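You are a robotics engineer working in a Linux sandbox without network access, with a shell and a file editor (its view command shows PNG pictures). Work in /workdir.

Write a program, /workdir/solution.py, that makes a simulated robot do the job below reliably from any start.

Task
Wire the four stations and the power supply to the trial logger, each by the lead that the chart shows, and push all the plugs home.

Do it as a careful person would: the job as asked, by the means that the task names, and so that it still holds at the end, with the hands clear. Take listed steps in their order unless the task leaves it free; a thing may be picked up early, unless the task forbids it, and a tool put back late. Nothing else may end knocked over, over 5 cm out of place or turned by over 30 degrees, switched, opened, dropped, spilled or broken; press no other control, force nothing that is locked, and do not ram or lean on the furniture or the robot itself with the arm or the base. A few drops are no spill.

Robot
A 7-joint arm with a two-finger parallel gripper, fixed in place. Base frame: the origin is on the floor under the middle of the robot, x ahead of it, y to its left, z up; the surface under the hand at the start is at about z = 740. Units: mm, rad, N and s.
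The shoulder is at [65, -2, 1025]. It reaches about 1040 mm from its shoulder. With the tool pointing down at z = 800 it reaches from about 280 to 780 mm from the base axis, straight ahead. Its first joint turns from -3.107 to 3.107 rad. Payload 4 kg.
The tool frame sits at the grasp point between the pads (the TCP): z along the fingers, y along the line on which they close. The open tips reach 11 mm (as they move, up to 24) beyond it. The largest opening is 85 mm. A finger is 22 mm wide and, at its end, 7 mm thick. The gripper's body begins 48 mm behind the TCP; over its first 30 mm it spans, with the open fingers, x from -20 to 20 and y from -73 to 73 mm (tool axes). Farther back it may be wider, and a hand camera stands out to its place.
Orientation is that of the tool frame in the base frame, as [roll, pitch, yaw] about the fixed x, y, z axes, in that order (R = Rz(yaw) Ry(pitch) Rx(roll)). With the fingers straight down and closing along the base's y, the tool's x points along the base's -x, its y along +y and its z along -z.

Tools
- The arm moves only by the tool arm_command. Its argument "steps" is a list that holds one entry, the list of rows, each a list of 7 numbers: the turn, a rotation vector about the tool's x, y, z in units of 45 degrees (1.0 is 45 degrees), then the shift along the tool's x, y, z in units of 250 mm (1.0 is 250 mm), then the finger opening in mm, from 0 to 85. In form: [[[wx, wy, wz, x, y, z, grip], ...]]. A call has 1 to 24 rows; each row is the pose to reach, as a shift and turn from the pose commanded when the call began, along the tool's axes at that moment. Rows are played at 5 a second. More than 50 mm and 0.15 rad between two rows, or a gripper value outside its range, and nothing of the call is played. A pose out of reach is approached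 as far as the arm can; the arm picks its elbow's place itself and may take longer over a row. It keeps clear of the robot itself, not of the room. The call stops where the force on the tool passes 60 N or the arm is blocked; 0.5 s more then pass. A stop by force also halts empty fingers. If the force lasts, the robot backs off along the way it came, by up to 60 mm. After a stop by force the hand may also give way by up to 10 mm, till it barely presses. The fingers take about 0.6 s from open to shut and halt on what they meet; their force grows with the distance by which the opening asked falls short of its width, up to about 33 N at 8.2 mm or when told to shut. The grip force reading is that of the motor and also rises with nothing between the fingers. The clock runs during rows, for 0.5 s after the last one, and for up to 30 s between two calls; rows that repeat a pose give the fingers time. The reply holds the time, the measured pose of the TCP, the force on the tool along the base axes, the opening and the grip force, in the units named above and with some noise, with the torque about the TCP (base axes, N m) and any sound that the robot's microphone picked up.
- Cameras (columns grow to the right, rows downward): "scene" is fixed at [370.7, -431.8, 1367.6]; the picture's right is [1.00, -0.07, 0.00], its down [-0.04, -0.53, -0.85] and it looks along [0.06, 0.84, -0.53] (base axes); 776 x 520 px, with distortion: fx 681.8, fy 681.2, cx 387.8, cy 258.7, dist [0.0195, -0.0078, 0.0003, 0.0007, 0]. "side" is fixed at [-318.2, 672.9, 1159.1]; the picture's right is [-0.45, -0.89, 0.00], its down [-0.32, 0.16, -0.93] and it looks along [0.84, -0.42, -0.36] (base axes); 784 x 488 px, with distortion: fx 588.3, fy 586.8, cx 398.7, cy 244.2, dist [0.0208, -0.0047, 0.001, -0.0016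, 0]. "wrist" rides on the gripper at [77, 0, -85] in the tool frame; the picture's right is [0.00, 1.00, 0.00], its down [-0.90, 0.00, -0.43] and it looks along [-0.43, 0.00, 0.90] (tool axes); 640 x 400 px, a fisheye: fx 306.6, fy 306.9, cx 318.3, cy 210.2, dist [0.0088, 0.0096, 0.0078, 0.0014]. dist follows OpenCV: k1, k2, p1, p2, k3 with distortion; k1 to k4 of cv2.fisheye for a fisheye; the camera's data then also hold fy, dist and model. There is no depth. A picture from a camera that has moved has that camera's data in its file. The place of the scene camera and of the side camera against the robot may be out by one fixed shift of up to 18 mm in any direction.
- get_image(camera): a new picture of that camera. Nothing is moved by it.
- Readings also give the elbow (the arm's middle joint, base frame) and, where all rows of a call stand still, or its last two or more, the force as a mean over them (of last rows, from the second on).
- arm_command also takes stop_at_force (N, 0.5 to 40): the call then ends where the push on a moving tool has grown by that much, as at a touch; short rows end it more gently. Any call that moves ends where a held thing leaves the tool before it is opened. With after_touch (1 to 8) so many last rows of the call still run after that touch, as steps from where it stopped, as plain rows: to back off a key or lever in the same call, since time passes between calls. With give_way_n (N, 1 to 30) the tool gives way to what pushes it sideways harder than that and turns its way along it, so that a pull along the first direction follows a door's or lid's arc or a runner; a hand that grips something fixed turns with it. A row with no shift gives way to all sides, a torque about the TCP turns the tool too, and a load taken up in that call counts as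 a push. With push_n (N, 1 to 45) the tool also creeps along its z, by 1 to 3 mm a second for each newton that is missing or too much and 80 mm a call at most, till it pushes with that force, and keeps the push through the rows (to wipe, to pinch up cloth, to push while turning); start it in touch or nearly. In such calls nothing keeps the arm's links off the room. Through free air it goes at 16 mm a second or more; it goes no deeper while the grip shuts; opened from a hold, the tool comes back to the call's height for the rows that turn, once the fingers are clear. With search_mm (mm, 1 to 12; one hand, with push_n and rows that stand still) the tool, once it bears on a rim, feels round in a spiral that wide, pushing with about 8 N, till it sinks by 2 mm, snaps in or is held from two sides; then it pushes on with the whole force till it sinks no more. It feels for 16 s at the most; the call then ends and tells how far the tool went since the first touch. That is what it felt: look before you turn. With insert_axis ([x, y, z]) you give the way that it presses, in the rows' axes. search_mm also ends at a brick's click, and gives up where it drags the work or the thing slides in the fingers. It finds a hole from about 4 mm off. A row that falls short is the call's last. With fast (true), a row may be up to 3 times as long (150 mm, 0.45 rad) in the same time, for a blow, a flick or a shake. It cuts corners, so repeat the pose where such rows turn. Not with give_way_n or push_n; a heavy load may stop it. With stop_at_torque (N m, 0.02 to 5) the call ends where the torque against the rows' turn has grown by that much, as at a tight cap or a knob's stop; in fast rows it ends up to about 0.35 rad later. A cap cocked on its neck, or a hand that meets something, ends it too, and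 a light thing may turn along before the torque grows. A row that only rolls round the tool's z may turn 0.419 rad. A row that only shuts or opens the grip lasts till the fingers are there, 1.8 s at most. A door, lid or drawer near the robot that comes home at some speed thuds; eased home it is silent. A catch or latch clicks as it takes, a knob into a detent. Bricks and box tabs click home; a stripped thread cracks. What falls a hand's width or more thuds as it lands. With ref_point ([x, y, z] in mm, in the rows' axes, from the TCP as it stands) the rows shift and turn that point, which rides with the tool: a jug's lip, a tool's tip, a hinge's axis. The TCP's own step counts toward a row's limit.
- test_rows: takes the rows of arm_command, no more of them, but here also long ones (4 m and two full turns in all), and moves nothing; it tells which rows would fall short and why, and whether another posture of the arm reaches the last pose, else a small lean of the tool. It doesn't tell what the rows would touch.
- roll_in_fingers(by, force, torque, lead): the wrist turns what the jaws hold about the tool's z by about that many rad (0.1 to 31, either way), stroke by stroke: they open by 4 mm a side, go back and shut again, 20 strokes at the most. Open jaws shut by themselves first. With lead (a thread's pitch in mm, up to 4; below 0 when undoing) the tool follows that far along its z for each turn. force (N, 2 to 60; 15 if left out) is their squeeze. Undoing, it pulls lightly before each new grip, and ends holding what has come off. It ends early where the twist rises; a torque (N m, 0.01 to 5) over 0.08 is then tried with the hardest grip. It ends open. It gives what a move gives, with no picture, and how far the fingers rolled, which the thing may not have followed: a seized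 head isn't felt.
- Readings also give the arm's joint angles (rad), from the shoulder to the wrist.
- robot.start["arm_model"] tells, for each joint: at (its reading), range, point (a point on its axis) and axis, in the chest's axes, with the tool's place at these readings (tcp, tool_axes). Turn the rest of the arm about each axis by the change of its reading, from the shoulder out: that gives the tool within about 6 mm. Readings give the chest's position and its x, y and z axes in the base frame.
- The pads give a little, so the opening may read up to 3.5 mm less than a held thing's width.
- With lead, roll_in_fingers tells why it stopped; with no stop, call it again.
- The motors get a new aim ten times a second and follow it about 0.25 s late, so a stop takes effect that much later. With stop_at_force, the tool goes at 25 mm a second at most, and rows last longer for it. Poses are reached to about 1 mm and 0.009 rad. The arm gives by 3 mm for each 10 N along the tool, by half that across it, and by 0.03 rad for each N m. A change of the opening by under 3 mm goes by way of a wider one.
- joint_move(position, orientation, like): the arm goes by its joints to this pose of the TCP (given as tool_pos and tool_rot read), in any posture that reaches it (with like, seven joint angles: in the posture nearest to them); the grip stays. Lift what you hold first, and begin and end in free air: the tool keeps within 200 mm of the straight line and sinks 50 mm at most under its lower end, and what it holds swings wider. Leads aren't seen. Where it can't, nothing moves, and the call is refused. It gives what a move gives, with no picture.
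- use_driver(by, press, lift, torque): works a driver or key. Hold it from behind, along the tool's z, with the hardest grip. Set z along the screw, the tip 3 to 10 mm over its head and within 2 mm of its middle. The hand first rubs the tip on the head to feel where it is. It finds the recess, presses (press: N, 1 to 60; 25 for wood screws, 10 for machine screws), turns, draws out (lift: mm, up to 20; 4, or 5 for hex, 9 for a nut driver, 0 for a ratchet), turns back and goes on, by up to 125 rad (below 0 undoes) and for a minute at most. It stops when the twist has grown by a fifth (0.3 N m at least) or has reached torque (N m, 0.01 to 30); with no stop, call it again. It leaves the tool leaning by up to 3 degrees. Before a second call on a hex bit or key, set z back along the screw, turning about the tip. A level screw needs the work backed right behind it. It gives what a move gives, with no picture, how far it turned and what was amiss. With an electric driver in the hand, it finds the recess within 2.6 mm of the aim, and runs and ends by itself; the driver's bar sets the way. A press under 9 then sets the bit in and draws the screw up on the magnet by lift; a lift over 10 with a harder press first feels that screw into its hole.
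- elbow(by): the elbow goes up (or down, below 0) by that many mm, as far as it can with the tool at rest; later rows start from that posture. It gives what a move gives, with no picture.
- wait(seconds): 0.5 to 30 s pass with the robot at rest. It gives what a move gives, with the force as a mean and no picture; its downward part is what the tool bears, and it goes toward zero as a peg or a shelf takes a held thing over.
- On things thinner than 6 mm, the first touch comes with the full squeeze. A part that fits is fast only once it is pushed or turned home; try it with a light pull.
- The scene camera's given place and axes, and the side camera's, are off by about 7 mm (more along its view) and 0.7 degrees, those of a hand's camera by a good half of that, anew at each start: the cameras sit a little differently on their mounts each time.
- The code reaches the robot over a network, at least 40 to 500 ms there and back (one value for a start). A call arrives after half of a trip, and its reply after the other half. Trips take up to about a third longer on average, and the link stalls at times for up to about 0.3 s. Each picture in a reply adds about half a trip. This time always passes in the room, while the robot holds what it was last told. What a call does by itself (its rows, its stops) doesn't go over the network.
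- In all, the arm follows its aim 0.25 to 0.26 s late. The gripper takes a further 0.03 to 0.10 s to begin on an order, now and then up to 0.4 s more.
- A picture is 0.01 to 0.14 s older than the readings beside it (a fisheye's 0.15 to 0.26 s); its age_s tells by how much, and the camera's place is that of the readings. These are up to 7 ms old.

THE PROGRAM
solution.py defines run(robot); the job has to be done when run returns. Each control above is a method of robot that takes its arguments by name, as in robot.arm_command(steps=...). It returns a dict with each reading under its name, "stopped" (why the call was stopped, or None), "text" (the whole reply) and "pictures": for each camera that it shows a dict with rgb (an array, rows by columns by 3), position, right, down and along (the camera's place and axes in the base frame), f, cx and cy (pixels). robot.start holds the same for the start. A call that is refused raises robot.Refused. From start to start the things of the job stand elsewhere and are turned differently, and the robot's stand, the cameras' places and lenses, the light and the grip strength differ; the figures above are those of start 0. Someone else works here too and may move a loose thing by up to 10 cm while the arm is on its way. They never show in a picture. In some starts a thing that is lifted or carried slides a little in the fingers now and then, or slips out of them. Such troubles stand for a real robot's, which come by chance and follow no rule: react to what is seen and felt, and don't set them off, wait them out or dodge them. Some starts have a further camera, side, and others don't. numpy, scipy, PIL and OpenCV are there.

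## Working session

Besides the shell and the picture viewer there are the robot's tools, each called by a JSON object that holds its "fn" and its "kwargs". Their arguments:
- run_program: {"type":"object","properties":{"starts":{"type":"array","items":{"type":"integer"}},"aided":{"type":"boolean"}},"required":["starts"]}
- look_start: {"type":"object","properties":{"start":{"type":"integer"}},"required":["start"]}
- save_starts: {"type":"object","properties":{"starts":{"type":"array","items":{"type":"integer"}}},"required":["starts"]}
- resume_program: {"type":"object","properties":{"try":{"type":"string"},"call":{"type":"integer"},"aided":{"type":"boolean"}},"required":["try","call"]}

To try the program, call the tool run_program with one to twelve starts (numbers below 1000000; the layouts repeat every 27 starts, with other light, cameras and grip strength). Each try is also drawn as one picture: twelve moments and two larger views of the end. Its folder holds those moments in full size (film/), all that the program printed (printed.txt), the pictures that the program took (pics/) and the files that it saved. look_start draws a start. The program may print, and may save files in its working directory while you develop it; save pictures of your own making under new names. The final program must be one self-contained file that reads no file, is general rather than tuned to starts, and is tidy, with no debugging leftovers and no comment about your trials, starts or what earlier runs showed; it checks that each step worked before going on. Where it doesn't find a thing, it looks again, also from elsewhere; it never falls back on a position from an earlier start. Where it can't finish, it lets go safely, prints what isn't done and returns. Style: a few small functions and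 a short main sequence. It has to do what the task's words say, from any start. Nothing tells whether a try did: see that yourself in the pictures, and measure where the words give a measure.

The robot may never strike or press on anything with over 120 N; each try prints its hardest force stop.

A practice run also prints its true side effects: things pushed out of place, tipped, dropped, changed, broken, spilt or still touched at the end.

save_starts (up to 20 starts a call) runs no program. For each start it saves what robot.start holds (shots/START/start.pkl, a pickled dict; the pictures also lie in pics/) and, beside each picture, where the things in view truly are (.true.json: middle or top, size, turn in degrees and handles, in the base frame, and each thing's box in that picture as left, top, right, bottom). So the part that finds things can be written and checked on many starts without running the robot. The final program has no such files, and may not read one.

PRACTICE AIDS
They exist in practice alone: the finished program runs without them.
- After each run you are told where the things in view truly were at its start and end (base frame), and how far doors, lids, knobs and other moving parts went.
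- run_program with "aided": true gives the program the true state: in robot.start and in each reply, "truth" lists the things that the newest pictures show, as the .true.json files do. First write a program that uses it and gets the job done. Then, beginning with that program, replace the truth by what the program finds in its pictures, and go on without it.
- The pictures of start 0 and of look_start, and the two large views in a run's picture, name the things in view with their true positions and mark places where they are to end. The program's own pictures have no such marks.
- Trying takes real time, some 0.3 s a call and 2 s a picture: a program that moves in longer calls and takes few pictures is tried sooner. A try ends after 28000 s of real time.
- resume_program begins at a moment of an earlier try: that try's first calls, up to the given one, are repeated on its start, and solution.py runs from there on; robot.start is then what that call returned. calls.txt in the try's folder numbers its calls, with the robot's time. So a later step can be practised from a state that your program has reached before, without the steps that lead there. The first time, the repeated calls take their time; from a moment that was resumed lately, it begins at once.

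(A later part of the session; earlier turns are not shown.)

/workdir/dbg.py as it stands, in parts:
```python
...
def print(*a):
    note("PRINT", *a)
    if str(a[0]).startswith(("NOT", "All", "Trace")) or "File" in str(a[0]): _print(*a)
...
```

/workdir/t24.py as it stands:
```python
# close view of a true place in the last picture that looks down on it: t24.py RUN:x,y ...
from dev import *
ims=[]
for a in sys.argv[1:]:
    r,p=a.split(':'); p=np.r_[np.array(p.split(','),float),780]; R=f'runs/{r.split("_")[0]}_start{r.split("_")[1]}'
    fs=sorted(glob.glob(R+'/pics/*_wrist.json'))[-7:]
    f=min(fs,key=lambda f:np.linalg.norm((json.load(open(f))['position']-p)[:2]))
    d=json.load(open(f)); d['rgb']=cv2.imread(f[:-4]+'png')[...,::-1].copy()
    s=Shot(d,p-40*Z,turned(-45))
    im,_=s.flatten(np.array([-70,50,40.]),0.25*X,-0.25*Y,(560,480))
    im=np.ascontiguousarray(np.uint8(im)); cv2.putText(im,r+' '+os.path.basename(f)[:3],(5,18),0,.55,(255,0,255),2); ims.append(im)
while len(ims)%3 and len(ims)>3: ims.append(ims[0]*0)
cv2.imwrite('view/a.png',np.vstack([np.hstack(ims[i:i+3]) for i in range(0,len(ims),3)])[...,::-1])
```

View /workdir/view/a.png

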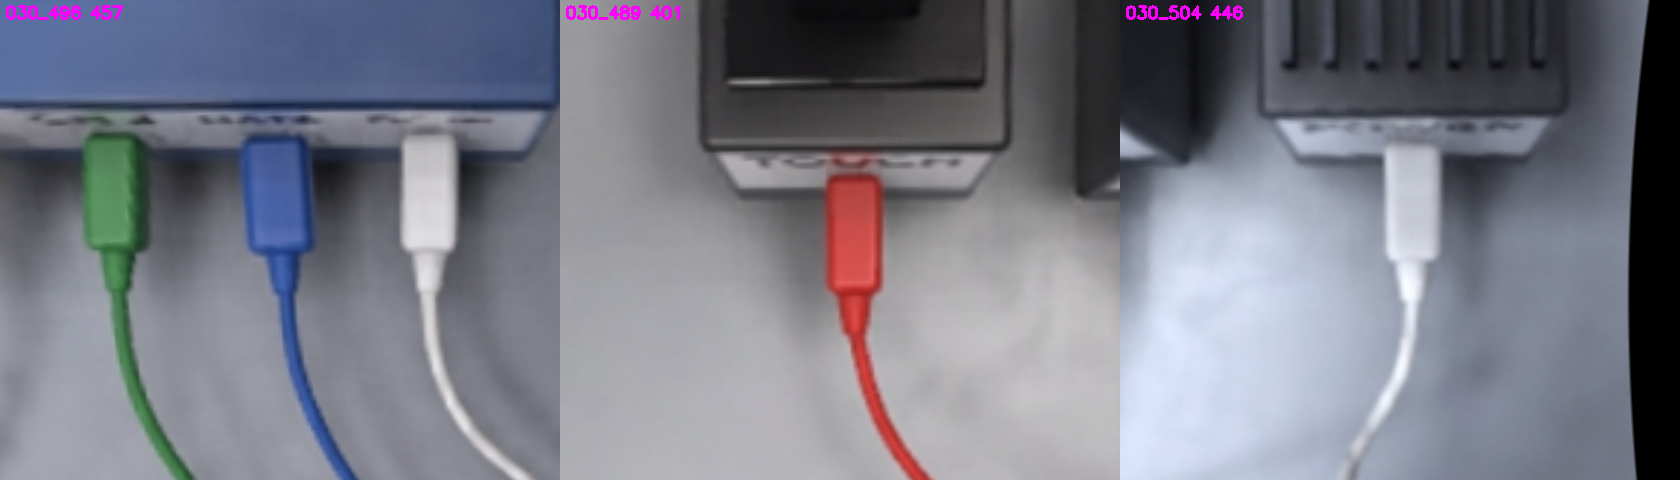

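{"fn": "run_program", "kwargs": {"starts": [515,519,521,524,525,528,532,533,534,535,537,539]}}

```text
start 515: the program ran to its end; ended at 852 s after 380 calls; force stops 0; side effects: none; picture: runs/031_start515/film.png
truly, at the start (base frame, mm): red lead middle [368.0, 348.0, 742.0]; red plug middle [480.0, 236.0, 747.0], turned -129.0 degrees; red plug middle [502.0, 264.0, 747.0], turned -129.0 degrees; yellow lead middle [307.0, 492.0, 742.0]; yellow plug middle [419.0, 380.0, 747.0], turned -129.0 degrees; yellow plug middle [442.0, 408.0, 747.0], turned -129.0 degrees; green lead middle [282.0, 292.0, 742.0]; green plug middle [404.0, 189.0, 747.0], turned -124.0 degrees; green plug middle [424.0, 219.0, 747.0], turned -124.0 degrees; blue lead middle [642.0, -14.0, 742.0]; blue plug middle [519.0, 69.0, 746.0], turned 49.0 degrees; blue plug middle [543.0, 96.0, 746.0], turned 49.0 degrees; white lead middle [700.0, 75.0, 742.0]; white plug middle [567.0, 141.0, 747.0], turned 57.0 degrees; white plug middle [587.0, 171.0, 747.0], turned 57.0 degrees
truly, at the end (base frame, mm): red lead middle [338.0, 354.0, 756.0]; red plug middle [380.0, 528.0, 780.0], turned -45.0 degrees; red plug middle [491.0, 322.0, 780.0], turned -45.0 degrees; yellow lead middle [364.0, 289.0, 756.0]; yellow plug middle [520.0, 293.0, 780.0], turned -45.0 degrees; yellow plug middle [450.0, 458.0, 780.0], turned -45.0 degrees; green lead middle [557.0, 100.0, 758.0]; green plug middle [737.0, 171.0, 780.0], turned -45.0 degrees; green plug middle [548.0, 265.0, 780.0], turned -45.0 degrees; blue lead middle [607.0, 60.0, 757.0]; blue plug middle [569.0, 229.0, 780.0], turned -45.0 degrees; blue plug middle [800.0, 93.0, 780.0], turned -45.0 degrees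; white lead middle [661.0, 22.0, 757.0]; white plug middle [597.0, 201.0, 780.0], turned -46.0 degrees; white plug middle [871.0, 22.0, 780.0], turned -45.0 degrees; wiring chart middle [747.0, 521.0, 873.0], turned -49.0 degrees
white plug is home in POWER
white plug is home in DC IN
blue plug is home in DATA
blue plug brought into the open
blue plug is home in READER
green plug is home in FORCE
red plug is home in TOUCH
green plug is home in CH 3
red plug is home in CH 1
yellow plug is home in CH 2
yellow plug brought into the open
yellow plug is home in ROTARY
All ten plugs are home.

start 519: the program ran to its end; ended at 889 s after 412 calls; force stops 0; side effects: none; picture: runs/031_start519/film.png
truly, at the start (base frame, mm): red lead middle [388.0, 362.0, 742.0]; red plug middle [488.0, 242.0, 747.0], turned -140.0 degrees; red plug middle [516.0, 265.0, 747.0], turned -140.0 degrees; yellow lead middle [308.0, 513.0, 742.0]; yellow plug middle [411.0, 392.0, 747.0], turned -133.0 degrees; yellow plug middle [436.0, 418.0, 747.0], turned -133.0 degrees; green lead middle [259.0, 339.0, 742.0]; green plug middle [378.0, 233.0, 747.0], turned -125.0 degrees; green plug middle [399.0, 262.0, 747.0], turned -125.0 degrees; blue lead middle [594.0, 72.0, 742.0]; blue plug middle [469.0, 139.0, 746.0], turned 69.0 degrees; blue plug middle [482.0, 173.0, 746.0], turned 69.0 degrees; white lead middle [699.0, 41.0, 742.0]; white plug middle [583.0, 134.0, 747.0], turned 44.0 degrees; white plug middle [608.0, 159.0, 747.0], turned 44.0 degrees
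truly, at the end (base frame, mm): red lead middle [328.0, 334.0, 754.0]; red plug middle [491.0, 322.0, 780.0], turned -45.0 degrees; red plug middle [380.0, 528.0, 780.0], turned -45.0 degrees; yellow lead middle [414.0, 257.0, 759.0]; yellow plug middle [520.0, 293.0, 780.0], turned -45.0 degrees; yellow plug middle [450.0, 457.0, 780.0], turned -45.0 degrees; green lead middle [548.0, 107.0, 758.0]; green plug middle [737.0, 171.0, 780.0], turned -45.0 degrees; green plug middle [548.0, 265.0, 780.0], turned -45.0 degrees; blue lead middle [658.0, 92.0, 773.0]; blue plug middle [569.0, 229.0, 780.0], turned -45.0 degrees; blue plug middle [800.0, 93.0, 780.0], turned -46.0 degrees; white lead middle [692.0, 36.0, 772.0]; white plug middle [597.0, 201.0, 780.0], turned -45.0 degrees; white plug middle [871.0, 22.0, 780.0], turned -44.0 degrees; two-way radio middle [506.0, 930.0, 832.0], turned -35.0 degrees
white plug is home in POWER
white plug is home in DC IN
blue plug is home in DATA
blue plug is home in READER
green plug is home in FORCE
red plug is home in CH 1
green plug brought into the open
red plug brought into the open
yellow plug is home in CH 2
red plug is home in TOUCH
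green plug brought into the open
green plug is home in CH 3
yellow plug is home in ROTARY
All ten plugs are home.

start 521: the program ran to its end; ended at 940 s after 400 calls; force stops 0; side effects: none; picture: runs/031_start521/film.png
truly, at the start (base frame, mm): red lead middle [298.0, 385.0, 742.0]; red plug middle [392.0, 257.0, 747.0], turned -137.0 degrees; red plug middle [419.0, 281.0, 747.0], turned -137.0 degrees; yellow lead middle [248.0, 533.0, 742.0]; yellow plug middle [330.0, 397.0, 747.0], turned -142.0 degrees; yellow plug middle [358.0, 419.0, 747.0], turned -142.0 degrees; green lead middle [242.0, 306.0, 742.0]; green plug middle [355.0, 193.0, 747.0], turned -128.0 degrees; green plug middle [377.0, 222.0, 747.0], turned -128.0 degrees; blue lead middle [541.0, 15.0, 742.0]; blue plug middle [423.0, 105.0, 746.0], turned 46.0 degrees; blue plug middle [448.0, 131.0, 746.0], turned 46.0 degrees; white lead middle [600.0, 127.0, 742.0]; white plug middle [461.0, 179.0, 747.0], turned 62.0 degrees; white plug middle [478.0, 211.0, 747.0], turned 62.0 degrees
truly, at the end (base frame, mm): red lead middle [267.0, 353.0, 756.0]; red plug middle [309.0, 528.0, 780.0], turned -45.0 degrees; red plug middle [421.0, 322.0, 780.0], turned -44.0 degrees; yellow lead middle [295.0, 289.0, 755.0]; yellow plug middle [449.0, 293.0, 780.0], turned -45.0 degrees; yellow plug middle [380.0, 457.0, 780.0], turned -45.0 degrees; green lead middle [487.0, 99.0, 758.0]; green plug middle [666.0, 171.0, 780.0], turned -45.0 degrees; green plug middle [477.0, 265.0, 780.0], turned -44.0 degrees; blue lead middle [535.0, 64.0, 757.0]; blue plug middle [498.0, 229.0, 780.0], turned -45.0 degrees; blue plug middle [730.0, 93.0, 780.0], turned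 -45.0 degrees; white lead middle [655.0, 68.0, 757.0]; white plug middle [800.0, 22.0, 780.0], turned -45.0 degrees; white plug middle [527.0, 201.0, 780.0], turned -45.0 degrees; wiring chart middle [623.0, 563.0, 873.0], turned -55.0 degrees
white plug is home in POWER
white plug is home in DC IN
blue plug is home in DATA
will try again: the fingers did not get down beside the lead
blue plug brought into the open
blue plug is home in READER
green plug is home in FORCE
green plug is home in CH 3
red plug is home in TOUCH
red plug is home in CH 1
yellow plug is home in CH 2
yellow plug brought into the open
yellow plug is home in ROTARY
All ten plugs are home.

start 524: the program ran to its end; ended at 1309 s after 537 calls; force stops 0; side effects: none; picture: runs/031_start524/film.png
truly, at the start (base frame, mm): red lead middle [303.0, 349.0, 752.0]; red plug middle [414.0, 238.0, 747.0], turned -153.0 degrees; red plug middle [443.0, 270.0, 747.0], turned -145.0 degrees; yellow lead middle [222.0, 510.0, 742.0]; yellow plug middle [340.0, 404.0, 747.0], turned -125.0 degrees; yellow plug middle [361.0, 433.0, 747.0], turned -125.0 degrees; green lead middle [247.0, 340.0, 743.0]; green plug middle [333.0, 205.0, 747.0], turned -138.0 degrees; green plug middle [358.0, 229.0, 747.0], turned -135.0 degrees; blue lead middle [635.0, 6.0, 743.0]; blue plug middle [492.0, 45.0, 746.0], turned 68.0 degrees; blue plug middle [505.0, 74.0, 746.0], turned 62.0 degrees; white lead middle [671.0, 44.0, 743.0]; white plug middle [540.0, 110.0, 747.0], turned 58.0 degrees; white plug middle [556.0, 142.0, 747.0], turned 54.0 degrees
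truly, at the end (base frame, mm): red lead middle [308.0, 317.0, 763.0]; red plug middle [421.0, 322.0, 780.0], turned -45.0 degrees; red plug middle [309.0, 528.0, 780.0], turned 135.0 degrees; yellow lead middle [291.0, 294.0, 755.0]; yellow plug middle [449.0, 293.0, 780.0], turned -45.0 degrees; yellow plug middle [380.0, 457.0, 780.0], turned -45.0 degrees; green lead middle [458.0, 138.0, 767.0]; green plug middle [666.0, 171.0, 780.0], turned -45.0 degrees; green plug middle [477.0, 265.0, 780.0], turned -45.0 degrees; blue lead middle [546.0, 58.0, 758.0]; blue plug middle [498.0, 229.0, 780.0], turned -45.0 degrees; blue plug middle [730.0, 93.0, 780.0], turned -45.0 degrees; white lead middle [588.0, 20.0, 757.0]; white plug middle [526.0, 201.0, 779.0], turned -45.0 degrees; white plug middle [800.0, 22.0, 780.0], turned -44.0 degrees; wiring chart middle [656.0, 529.0, 873.0], turned -55.0 degrees
white plug is home in POWER
blue plug is home in READER
will try again: the blue lead slipped out of the fingers
white plug is home in DC IN
blue plug brought into the open
blue plug is home in DATA
green plug is home in FORCE
red plug brought into the open
will try again: there is no room to take hold of the green lead
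will try again: there is no room to take hold of the green lead
will try again: the red plug is not where it was seen
yellow plug is home in CH 2
yellow plug is home in ROTARY
red plug is home in CH 1
will try again: the red plug is not where it was seen
green plug brought into the open
green plug is home in CH 3
red plug brought into the open
red plug is home in TOUCH
All ten plugs are home.

start 525: the program ran to its end; ended at 1211 s after 432 calls; force stops 0; side effects: none; picture: runs/031_start525/film.png
truly, at the start (base frame, mm): red lead middle [337.0, 435.0, 743.0]; red plug middle [418.0, 299.0, 747.0], turned -143.0 degrees; red plug middle [447.0, 320.0, 747.0], turned -143.0 degrees; yellow lead middle [237.0, 573.0, 742.0]; yellow plug middle [340.0, 451.0, 747.0], turned -133.0 degrees; yellow plug middle [365.0, 478.0, 747.0], turned -133.0 degrees; green lead middle [277.0, 413.0, 742.0]; green plug middle [333.0, 264.0, 747.0], turned -153.0 degrees; green plug middle [365.0, 280.0, 747.0], turned -153.0 degrees; blue lead middle [592.0, 27.0, 742.0]; blue plug middle [493.0, 138.0, 746.0], turned 35.0 degrees; blue plug middle [522.0, 158.0, 746.0], turned 35.0 degrees; white lead middle [584.0, 135.0, 742.0]; white plug middle [478.0, 242.0, 747.0], turned 24.0 degrees; white plug middle [511.0, 257.0, 747.0], turned 24.0 degrees
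truly, at the end (base frame, mm): red lead middle [346.0, 423.0, 769.0]; red plug middle [421.0, 393.0, 780.0], turned -46.0 degrees; red plug middle [309.0, 599.0, 780.0], turned -45.0 degrees; yellow lead middle [300.0, 445.0, 758.0]; yellow plug middle [449.0, 364.0, 780.0], turned -44.0 degrees; yellow plug middle [380.0, 528.0, 780.0], turned -45.0 degrees; green lead middle [488.0, 170.0, 756.0]; green plug middle [666.0, 242.0, 780.0], turned -45.0 degrees; green plug middle [477.0, 336.0, 780.0], turned -45.0 degrees; blue lead middle [536.0, 131.0, 756.0]; blue plug middle [498.0, 300.0, 779.0], turned -45.0 degrees; blue plug middle [729.0, 163.0, 780.0], turned -45.0 degrees; white lead middle [610.0, 117.0, 760.0]; white plug middle [800.0, 93.0, 780.0], turned -44.0 degrees; white plug middle [527.0, 272.0, 780.0], turned -45.0 degrees; wiring chart middle [602.0, 596.0, 873.0], turned -51.0 degrees
white plug is home in POWER
white plug is home in DC IN
blue plug is home in DATA
blue plug brought into the open
blue plug is home in READER
green plug is home in FORCE
red plug is home in CH 1
red plug is home in TOUCH
green plug brought into the open
green plug is home in CH 3
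yellow plug is home in ROTARY
yellow plug brought into the open
yellow plug is home in CH 2
All ten plugs are home.

start 528: the program ran to its end; ended at 988 s after 376 calls; force stops 0; side effects: none; picture: runs/031_start528/film.png
truly, at the start (base frame, mm): red lead middle [288.0, 376.0, 743.0]; red plug middle [389.0, 252.0, 747.0], turned -137.0 degrees; red plug middle [412.0, 279.0, 747.0], turned -135.0 degrees; yellow lead middle [282.0, 521.0, 742.0]; yellow plug middle [352.0, 384.0, 747.0], turned -157.0 degrees; yellow plug middle [385.0, 398.0, 747.0], turned -157.0 degrees; green lead middle [282.0, 329.0, 743.0]; green plug middle [350.0, 184.0, 747.0], turned -149.0 degrees; green plug middle [381.0, 205.0, 747.0], turned -146.0 degrees; blue lead middle [511.0, -21.0, 741.0]; blue plug middle [423.0, 99.0, 746.0], turned 29.0 degrees; blue plug middle [455.0, 117.0, 746.0], turned 29.0 degrees; white lead middle [607.0, 87.0, 742.0]; white plug middle [482.0, 167.0, 747.0], turned 50.0 degrees; white plug middle [506.0, 195.0, 747.0], turned 50.0 degrees
truly, at the end (base frame, mm): red lead middle [262.0, 347.0, 757.0]; red plug middle [309.0, 528.0, 780.0], turned -44.0 degrees; red plug middle [421.0, 322.0, 780.0], turned -45.0 degrees; yellow lead middle [301.0, 280.0, 756.0]; yellow plug middle [449.0, 293.0, 780.0], turned -45.0 degrees; yellow plug middle [380.0, 457.0, 780.0], turned -45.0 degrees; green lead middle [464.0, 127.0, 757.0]; green plug middle [666.0, 171.0, 780.0], turned -45.0 degrees; green plug middle [477.0, 265.0, 780.0], turned -45.0 degrees; blue lead middle [536.0, 60.0, 757.0]; blue plug middle [498.0, 229.0, 780.0], turned -45.0 degrees; blue plug middle [729.0, 93.0, 780.0], turned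 -45.0 degrees; white lead middle [644.0, 49.0, 760.0]; white plug middle [800.0, 22.0, 780.0], turned -44.0 degrees; white plug middle [527.0, 201.0, 780.0], turned -44.0 degrees; two-way radio middle [435.0, 930.0, 832.0], turned -35.0 degrees
white plug is home in POWER
white plug is home in DC IN
blue plug is home in DATA
blue plug is home in READER
green plug is home in FORCE
green plug is home in CH 3
red plug is home in CH 1
red plug is home in TOUCH
yellow plug is home in CH 2
yellow plug brought into the open
yellow plug is home in ROTARY
All ten plugs are home.

start 532: the program ran to its end; ended at 1051 s after 440 calls; force stops 0; side effects: none; picture: runs/031_start532/film.png
truly, at the start (base frame, mm): red lead middle [276.0, 544.0, 742.0]; red plug middle [370.0, 415.0, 747.0], turned -138.0 degrees; red plug middle [396.0, 440.0, 747.0], turned -138.0 degrees; yellow lead middle [390.0, 479.0, 744.0]; yellow plug middle [462.0, 342.0, 747.0], turned -115.0 degrees; yellow plug middle [477.0, 375.0, 747.0], turned -115.0 degrees; green lead middle [196.0, 475.0, 742.0]; green plug middle [310.0, 363.0, 747.0], turned -128.0 degrees; green plug middle [332.0, 391.0, 747.0], turned -128.0 degrees; blue lead middle [625.0, 105.0, 744.0]; blue plug middle [489.0, 179.0, 746.0], turned 57.0 degrees; blue plug middle [519.0, 197.0, 747.0], turned 61.0 degrees; white lead middle [590.0, 97.0, 743.0]; white plug middle [554.0, 240.0, 747.0], turned 13.0 degrees; white plug middle [591.0, 246.0, 747.0], turned 13.0 degrees
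truly, at the end (base frame, mm): red lead middle [297.0, 455.0, 757.0]; red plug middle [344.0, 634.0, 780.0], turned -45.0 degrees; red plug middle [456.0, 428.0, 780.0], turned -45.0 degrees; yellow lead middle [385.0, 492.0, 756.0]; yellow plug middle [484.0, 399.0, 780.0], turned -45.0 degrees; yellow plug middle [415.0, 564.0, 780.0], turned -45.0 degrees; green lead middle [522.0, 205.0, 758.0]; green plug middle [701.0, 277.0, 780.0], turned -45.0 degrees; green plug middle [513.0, 371.0, 780.0], turned -45.0 degrees; blue lead middle [583.0, 177.0, 760.0]; blue plug middle [765.0, 199.0, 781.0], turned -45.0 degrees; blue plug middle [534.0, 335.0, 780.0], turned -45.0 degrees; white lead middle [625.0, 128.0, 756.0]; white plug middle [562.0, 307.0, 780.0], turned -45.0 degrees; white plug middle [836.0, 129.0, 780.0], turned -45.0 degrees; wiring chart middle [785.0, 602.0, 873.0], turned -28.0 degrees
white plug is home in DC IN
white plug is home in POWER
blue plug brought into the open
blue plug is home in READER
blue plug is home in DATA
green plug is home in FORCE
red plug is home in TOUCH
yellow plug is home in ROTARY
green plug is home in CH 3
will try again: the fingers did not get down beside the lead
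red plug brought into the open
red plug is home in CH 1
yellow plug is home in CH 2
All ten plugs are home.

start 533: the program ran to its end; ended at 984 s after 404 calls; force stops 0; side effects: none; picture: runs/031_start533/film.png
truly, at the start (base frame, mm): red lead middle [296.0, 458.0, 744.0]; red plug middle [419.0, 365.0, 747.0], turned -118.0 degrees; red plug middle [444.0, 391.0, 747.0], turned -119.0 degrees; yellow lead middle [312.0, 602.0, 742.0]; yellow plug middle [409.0, 476.0, 747.0], turned -136.0 degrees; yellow plug middle [435.0, 501.0, 747.0], turned -136.0 degrees; green lead middle [324.0, 460.0, 745.0]; green plug middle [357.0, 311.0, 747.0], turned -154.0 degrees; green plug middle [404.0, 317.0, 747.0], turned -145.0 degrees; blue lead middle [671.0, 84.0, 742.0]; blue plug middle [540.0, 155.0, 746.0], turned 54.0 degrees; blue plug middle [561.0, 184.0, 746.0], turned 54.0 degrees; white lead middle [716.0, 142.0, 742.0]; white plug middle [617.0, 253.0, 747.0], turned 35.0 degrees; white plug middle [647.0, 273.0, 747.0], turned 35.0 degrees
truly, at the end (base frame, mm): red lead middle [285.0, 448.0, 754.0]; red plug middle [456.0, 428.0, 780.0], turned -45.0 degrees; red plug middle [344.0, 634.0, 780.0], turned -45.0 degrees; yellow lead middle [334.0, 408.0, 759.0]; yellow plug middle [415.0, 564.0, 780.0], turned -45.0 degrees; yellow plug middle [484.0, 400.0, 780.0], turned -45.0 degrees; green lead middle [507.0, 223.0, 756.0]; green plug middle [701.0, 277.0, 780.0], turned -45.0 degrees; green plug middle [513.0, 371.0, 780.0], turned -45.0 degrees; blue lead middle [582.0, 163.0, 757.0]; blue plug middle [533.0, 336.0, 780.0], turned -45.0 degrees; blue plug middle [765.0, 199.0, 780.0], turned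 -45.0 degrees; white lead middle [623.0, 127.0, 757.0]; white plug middle [562.0, 307.0, 780.0], turned -45.0 degrees; white plug middle [836.0, 128.0, 780.0], turned -44.0 degrees; wiring chart middle [657.0, 657.0, 873.0], turned -50.0 degrees
white plug is home in POWER
white plug is home in DC IN
blue plug is home in READER
blue plug brought into the open
blue plug is home in DATA
green plug is home in FORCE
green plug is home in CH 3
will try again: the fingers did not get down beside the lead
yellow plug is home in ROTARY
red plug brought into the open
red plug is home in TOUCH
red plug is home in CH 1
yellow plug brought into the open
yellow plug is home in CH 2
All ten plugs are home.

start 534: the program ran to its end; ended at 1121 s after 449 calls; force stops 0; side effects: none; picture: runs/031_start534/film.png
truly, at the start (base frame, mm): red lead middle [319.0, 406.0, 743.0]; red plug middle [421.0, 287.0, 747.0], turned -134.0 degrees; red plug middle [449.0, 310.0, 747.0], turned -131.0 degrees; yellow lead middle [446.0, 468.0, 742.0]; yellow plug middle [577.0, 426.0, 747.0], turned -131.0 degrees; yellow plug middle [600.0, 454.0, 747.0], turned -131.0 degrees; green lead middle [229.0, 454.0, 743.0]; green plug middle [305.0, 311.0, 747.0], turned -146.0 degrees; green plug middle [317.0, 328.0, 747.0], turned -154.0 degrees; blue lead middle [661.0, 38.0, 742.0]; blue plug middle [518.0, 79.0, 746.0], turned 67.0 degrees; blue plug middle [532.0, 113.0, 746.0], turned 67.0 degrees; white lead middle [733.0, 81.0, 742.0]; white plug middle [609.0, 163.0, 747.0], turned 50.0 degrees; white plug middle [632.0, 190.0, 747.0], turned 50.0 degrees
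truly, at the end (base frame, mm): red lead middle [287.0, 374.0, 754.0]; red plug middle [456.0, 357.0, 780.0], turned -45.0 degrees; red plug middle [344.0, 564.0, 780.0], turned -45.0 degrees; yellow lead middle [345.0, 341.0, 761.0]; yellow plug middle [484.0, 329.0, 780.0], turned -45.0 degrees; yellow plug middle [415.0, 493.0, 780.0], turned -45.0 degrees; green lead middle [531.0, 185.0, 769.0]; green plug middle [513.0, 301.0, 780.0], turned -100.0 degrees; green plug middle [701.0, 206.0, 780.0], turned -45.0 degrees; blue lead middle [581.0, 93.0, 757.0]; blue plug middle [534.0, 265.0, 780.0], turned -45.0 degrees; blue plug middle [765.0, 128.0, 780.0], turned -45.0 degrees; white lead middle [629.0, 69.0, 756.0]; white plug middle [562.0, 237.0, 780.0], turned -45.0 degrees; white plug middle [836.0, 58.0, 780.0], turned -45.0 degrees; wiring chart middle [753.0, 557.0, 873.0], turned -54.0 degrees
white plug is home in POWER
blue plug is home in DATA
white plug is home in DC IN
blue plug brought into the open
blue plug is home in READER
green plug brought into the open
green plug is home in FORCE
will try again: the green plug did not go into CH 3
green plug is home in CH 3
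red plug is home in TOUCH
red plug brought into the open
red plug is home in CH 1
yellow plug is home in ROTARY
yellow plug is home in CH 2
All ten plugs are home.

start 535: the program ran to its end; ended at 785 s after 340 calls; force stops 0; side effects: none; picture: runs/031_start535/film.png
truly, at the start (base frame, mm): red lead middle [301.0, 507.0, 742.0]; red plug middle [398.0, 381.0, 747.0], turned -136.0 degrees; red plug middle [423.0, 406.0, 747.0], turned -136.0 degrees; yellow lead middle [313.0, 605.0, 742.0]; yellow plug middle [403.0, 474.0, 747.0], turned -139.0 degrees; yellow plug middle [430.0, 498.0, 747.0], turned -139.0 degrees; green lead middle [200.0, 444.0, 742.0]; green plug middle [321.0, 341.0, 747.0], turned -124.0 degrees; green plug middle [341.0, 371.0, 747.0], turned -124.0 degrees; blue lead middle [540.0, 58.0, 728.0]; blue plug middle [483.0, 194.0, 746.0], turned 15.0 degrees; blue plug middle [518.0, 203.0, 746.0], turned 15.0 degrees; white lead middle [648.0, 185.0, 742.0]; white plug middle [525.0, 269.0, 747.0], turned 49.0 degrees; white plug middle [549.0, 296.0, 747.0], turned 49.0 degrees
truly, at the end (base frame, mm): red lead middle [307.0, 451.0, 760.0]; red plug middle [344.0, 634.0, 780.0], turned -45.0 degrees; red plug middle [456.0, 428.0, 780.0], turned -45.0 degrees; yellow lead middle [317.0, 425.0, 756.0]; yellow plug middle [484.0, 400.0, 780.0], turned -45.0 degrees; yellow plug middle [415.0, 564.0, 780.0], turned -45.0 degrees; green lead middle [521.0, 206.0, 759.0]; green plug middle [701.0, 277.0, 780.0], turned -45.0 degrees; green plug middle [513.0, 371.0, 780.0], turned -45.0 degrees; blue lead middle [572.0, 165.0, 758.0]; blue plug middle [534.0, 335.0, 780.0], turned -45.0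 degrees; blue plug middle [765.0, 199.0, 781.0], turned -45.0 degrees; white lead middle [676.0, 151.0, 761.0]; white plug middle [836.0, 128.0, 780.0], turned -45.0 degrees; white plug middle [562.0, 307.0, 780.0], turned -45.0 degrees; wiring chart middle [711.0, 641.0, 873.0], turned -35.0 degrees
white plug is home in POWER
white plug is home in DC IN
blue plug is home in DATA
blue plug is home in READER
green plug is home in FORCE
green plug is home in CH 3
red plug is home in TOUCH
red plug is home in CH 1
yellow plug is home in ROTARY
yellow plug is home in CH 2
All ten plugs are home.

start 537: the program ran to its end; ended at 935 s after 403 calls; force stops 0; side effects: none; picture: runs/031_start537/film.png
truly, at the start (base frame, mm): red lead middle [301.0, 423.0, 742.0]; red plug middle [408.0, 305.0, 747.0], turned -131.0 degrees; red plug middle [432.0, 333.0, 747.0], turned -131.0 degrees; yellow lead middle [278.0, 556.0, 742.0]; yellow plug middle [388.0, 441.0, 747.0], turned -130.0 degrees; yellow plug middle [411.0, 469.0, 747.0], turned -130.0 degrees; green lead middle [241.0, 345.0, 742.0]; green plug middle [362.0, 242.0, 747.0], turned -124.0 degrees; green plug middle [382.0, 272.0, 747.0], turned -124.0 degrees; blue lead middle [658.0, 47.0, 742.0]; blue plug middle [514.0, 85.0, 746.0], turned 68.0 degrees; blue plug middle [527.0, 118.0, 746.0], turned 68.0 degrees; white lead middle [494.0, 90.0, 742.0]; white plug middle [449.0, 228.0, 747.0], turned 11.0 degrees; white plug middle [485.0, 235.0, 747.0], turned 11.0 degrees
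truly, at the end (base frame, mm): red lead middle [300.0, 386.0, 756.0]; red plug middle [344.0, 564.0, 780.0], turned -45.0 degrees; red plug middle [456.0, 357.0, 780.0], turned -45.0 degrees; yellow lead middle [330.0, 324.0, 756.0]; yellow plug middle [484.0, 329.0, 780.0], turned -45.0 degrees; yellow plug middle [415.0, 493.0, 780.0], turned -45.0 degrees; green lead middle [522.0, 134.0, 758.0]; green plug middle [701.0, 207.0, 780.0], turned -45.0 degrees; green plug middle [513.0, 301.0, 780.0], turned -45.0 degrees; blue lead middle [602.0, 122.0, 764.0]; blue plug middle [534.0, 264.0, 780.0], turned -44.0 degrees; blue plug middle [765.0, 128.0, 780.0], turned -46.0 degrees; white lead middle [647.0, 54.0, 761.0]; white plug middle [562.0, 237.0, 780.0], turned -45.0 degrees; white plug middle [836.0, 58.0, 780.0], turned -45.0 degrees; two-way radio middle [470.0, 965.0, 832.0], turned -35.0 degrees
white plug is home in POWER
blue plug is home in DATA
white plug is home in DC IN
blue plug brought into the open
blue plug is home in READER
green plug is home in FORCE
green plug is home in CH 3
red plug is home in TOUCH
red plug is home in CH 1
yellow plug is home in CH 2
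yellow plug brought into the open
yellow plug is home in ROTARY
All ten plugs are home.

start 539: the program ran to its end; ended at 702 s after 335 calls; force stops 0; side effects: none; picture: runs/031_start539/film.png
truly, at the start (base frame, mm): red lead middle [322.0, 485.0, 742.0]; red plug middle [422.0, 361.0, 747.0], turned -135.0 degrees; red plug middle [447.0, 387.0, 747.0], turned -135.0 degrees; yellow lead middle [354.0, 593.0, 742.0]; yellow plug middle [431.0, 454.0, 747.0], turned -144.0 degrees; yellow plug middle [461.0, 475.0, 747.0], turned -144.0 degrees; green lead middle [369.0, 372.0, 742.0]; green plug middle [480.0, 273.0, 747.0], turned -143.0 degrees; green plug middle [508.0, 295.0, 747.0], turned -143.0 degrees; blue lead middle [632.0, 30.0, 742.0]; blue plug middle [527.0, 134.0, 746.0], turned 38.0 degrees; blue plug middle [555.0, 157.0, 746.0], turned 38.0 degrees; white lead middle [691.0, 114.0, 742.0]; white plug middle [581.0, 214.0, 747.0], turned 41.0 degrees; white plug middle [608.0, 238.0, 747.0], turned 41.0 degrees
truly, at the end (base frame, mm): red lead middle [322.0, 410.0, 756.0]; red plug middle [491.0, 392.0, 780.0], turned -45.0 degrees; red plug middle [380.0, 599.0, 780.0], turned -45.0 degrees; yellow lead middle [366.0, 357.0, 757.0]; yellow plug middle [520.0, 364.0, 780.0], turned -45.0 degrees; yellow plug middle [450.0, 528.0, 780.0], turned -45.0 degrees; green lead middle [575.0, 163.0, 757.0]; green plug middle [737.0, 242.0, 780.0], turned -45.0 degrees; green plug middle [548.0, 336.0, 780.0], turned -45.0 degrees; blue lead middle [606.0, 130.0, 758.0]; blue plug middle [569.0, 300.0, 780.0], turned -45.0 degrees; blue plug middle [800.0, 164.0, 780.0], turned -45.0 degrees; white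 lead middle [662.0, 92.0, 756.0]; white plug middle [597.0, 272.0, 780.0], turned -45.0 degrees; white plug middle [871.0, 93.0, 780.0], turned -45.0 degrees; wiring chart middle [794.0, 545.0, 873.0], turned -55.0 degrees
white plug is home in POWER
blue plug is home in DATA
blue plug is home in READER
white plug is home in DC IN
green plug is home in FORCE
green plug is home in CH 3
red plug is home in TOUCH
red plug is home in CH 1
yellow plug is home in CH 2
yellow plug is home in ROTARY
All ten plugs are home.
```

```bash
cd /workdir && cmp solution.py final_030.py && python3 t24.py 031_534:513,301 031_524:309,528 031_524:498,229 031_525:421,393 031_524:421,322 031_532:484,399 && echo ok; cat runs/03[01]_start*/printed.txt | grep -E "will try|NOT|hauled" | sed -E 's/(red|green|blue|white|yellow)/X/' | sort | uniq -c; grep -l "will try" runs/03[01]_start*/printed.txt | wc -l; grep -il "thud" runs/03[01]_start*/calls.txt; ls runs/030_start486
```

```text
ok
      1 will try again: the X lead slipped out of the fingers
      1 will try again: the X plug did not go into CH 3
      1 will try again: the X plug is not rightly in the fingers (gap 3.9 mm)
      3 will try again: the X plug is not where it was seen
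      5 will try again: the fingers did not get down beside the lead
      4 will try again: there is no room to take hold of the X lead
9
calls.txt
film
film.png
pics
printed.txt
solution.py
```

View /workdir/runs/031_start524/film.png

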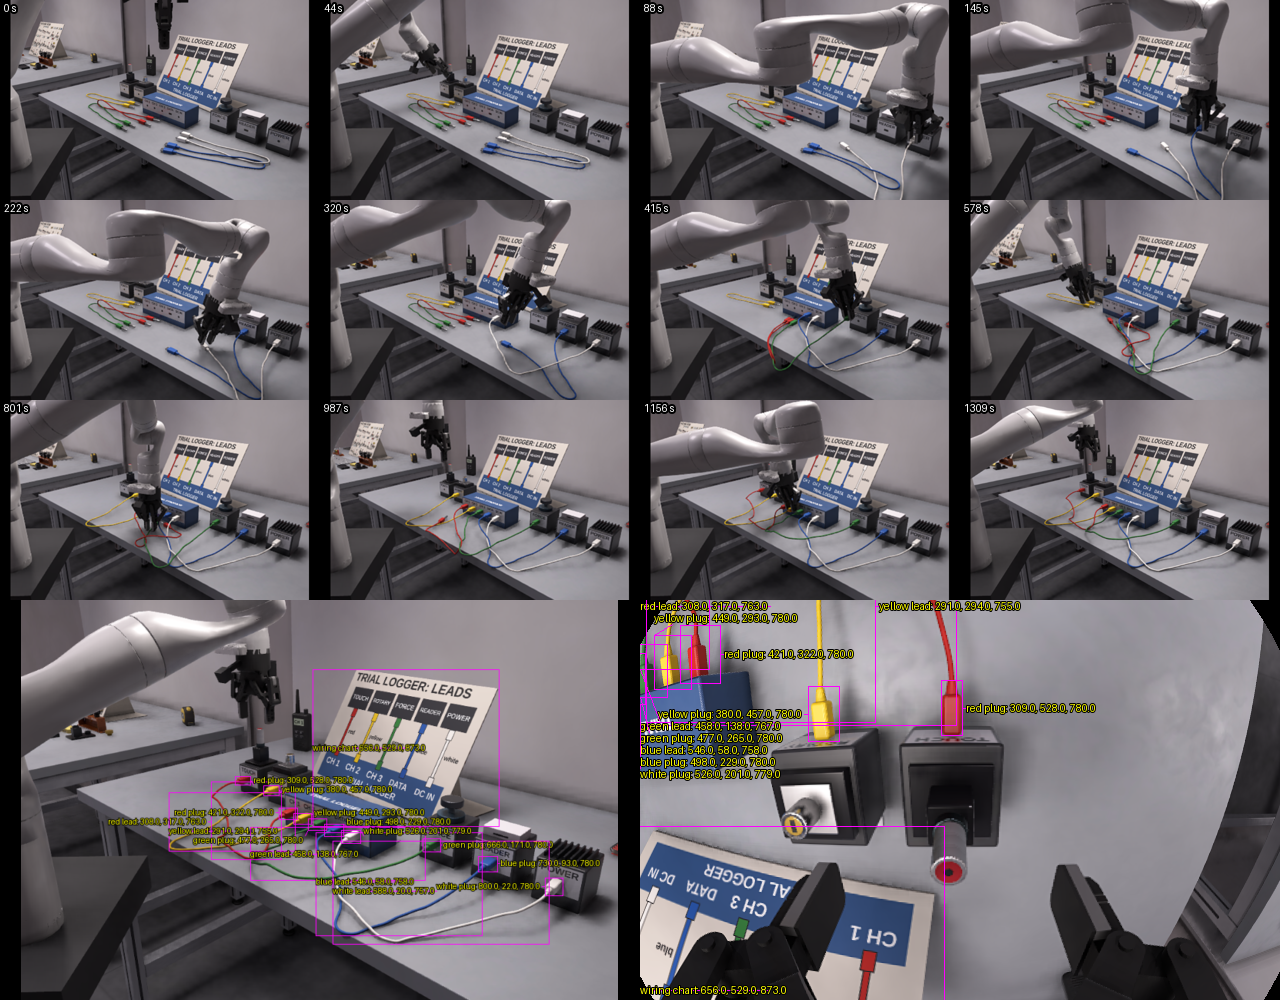

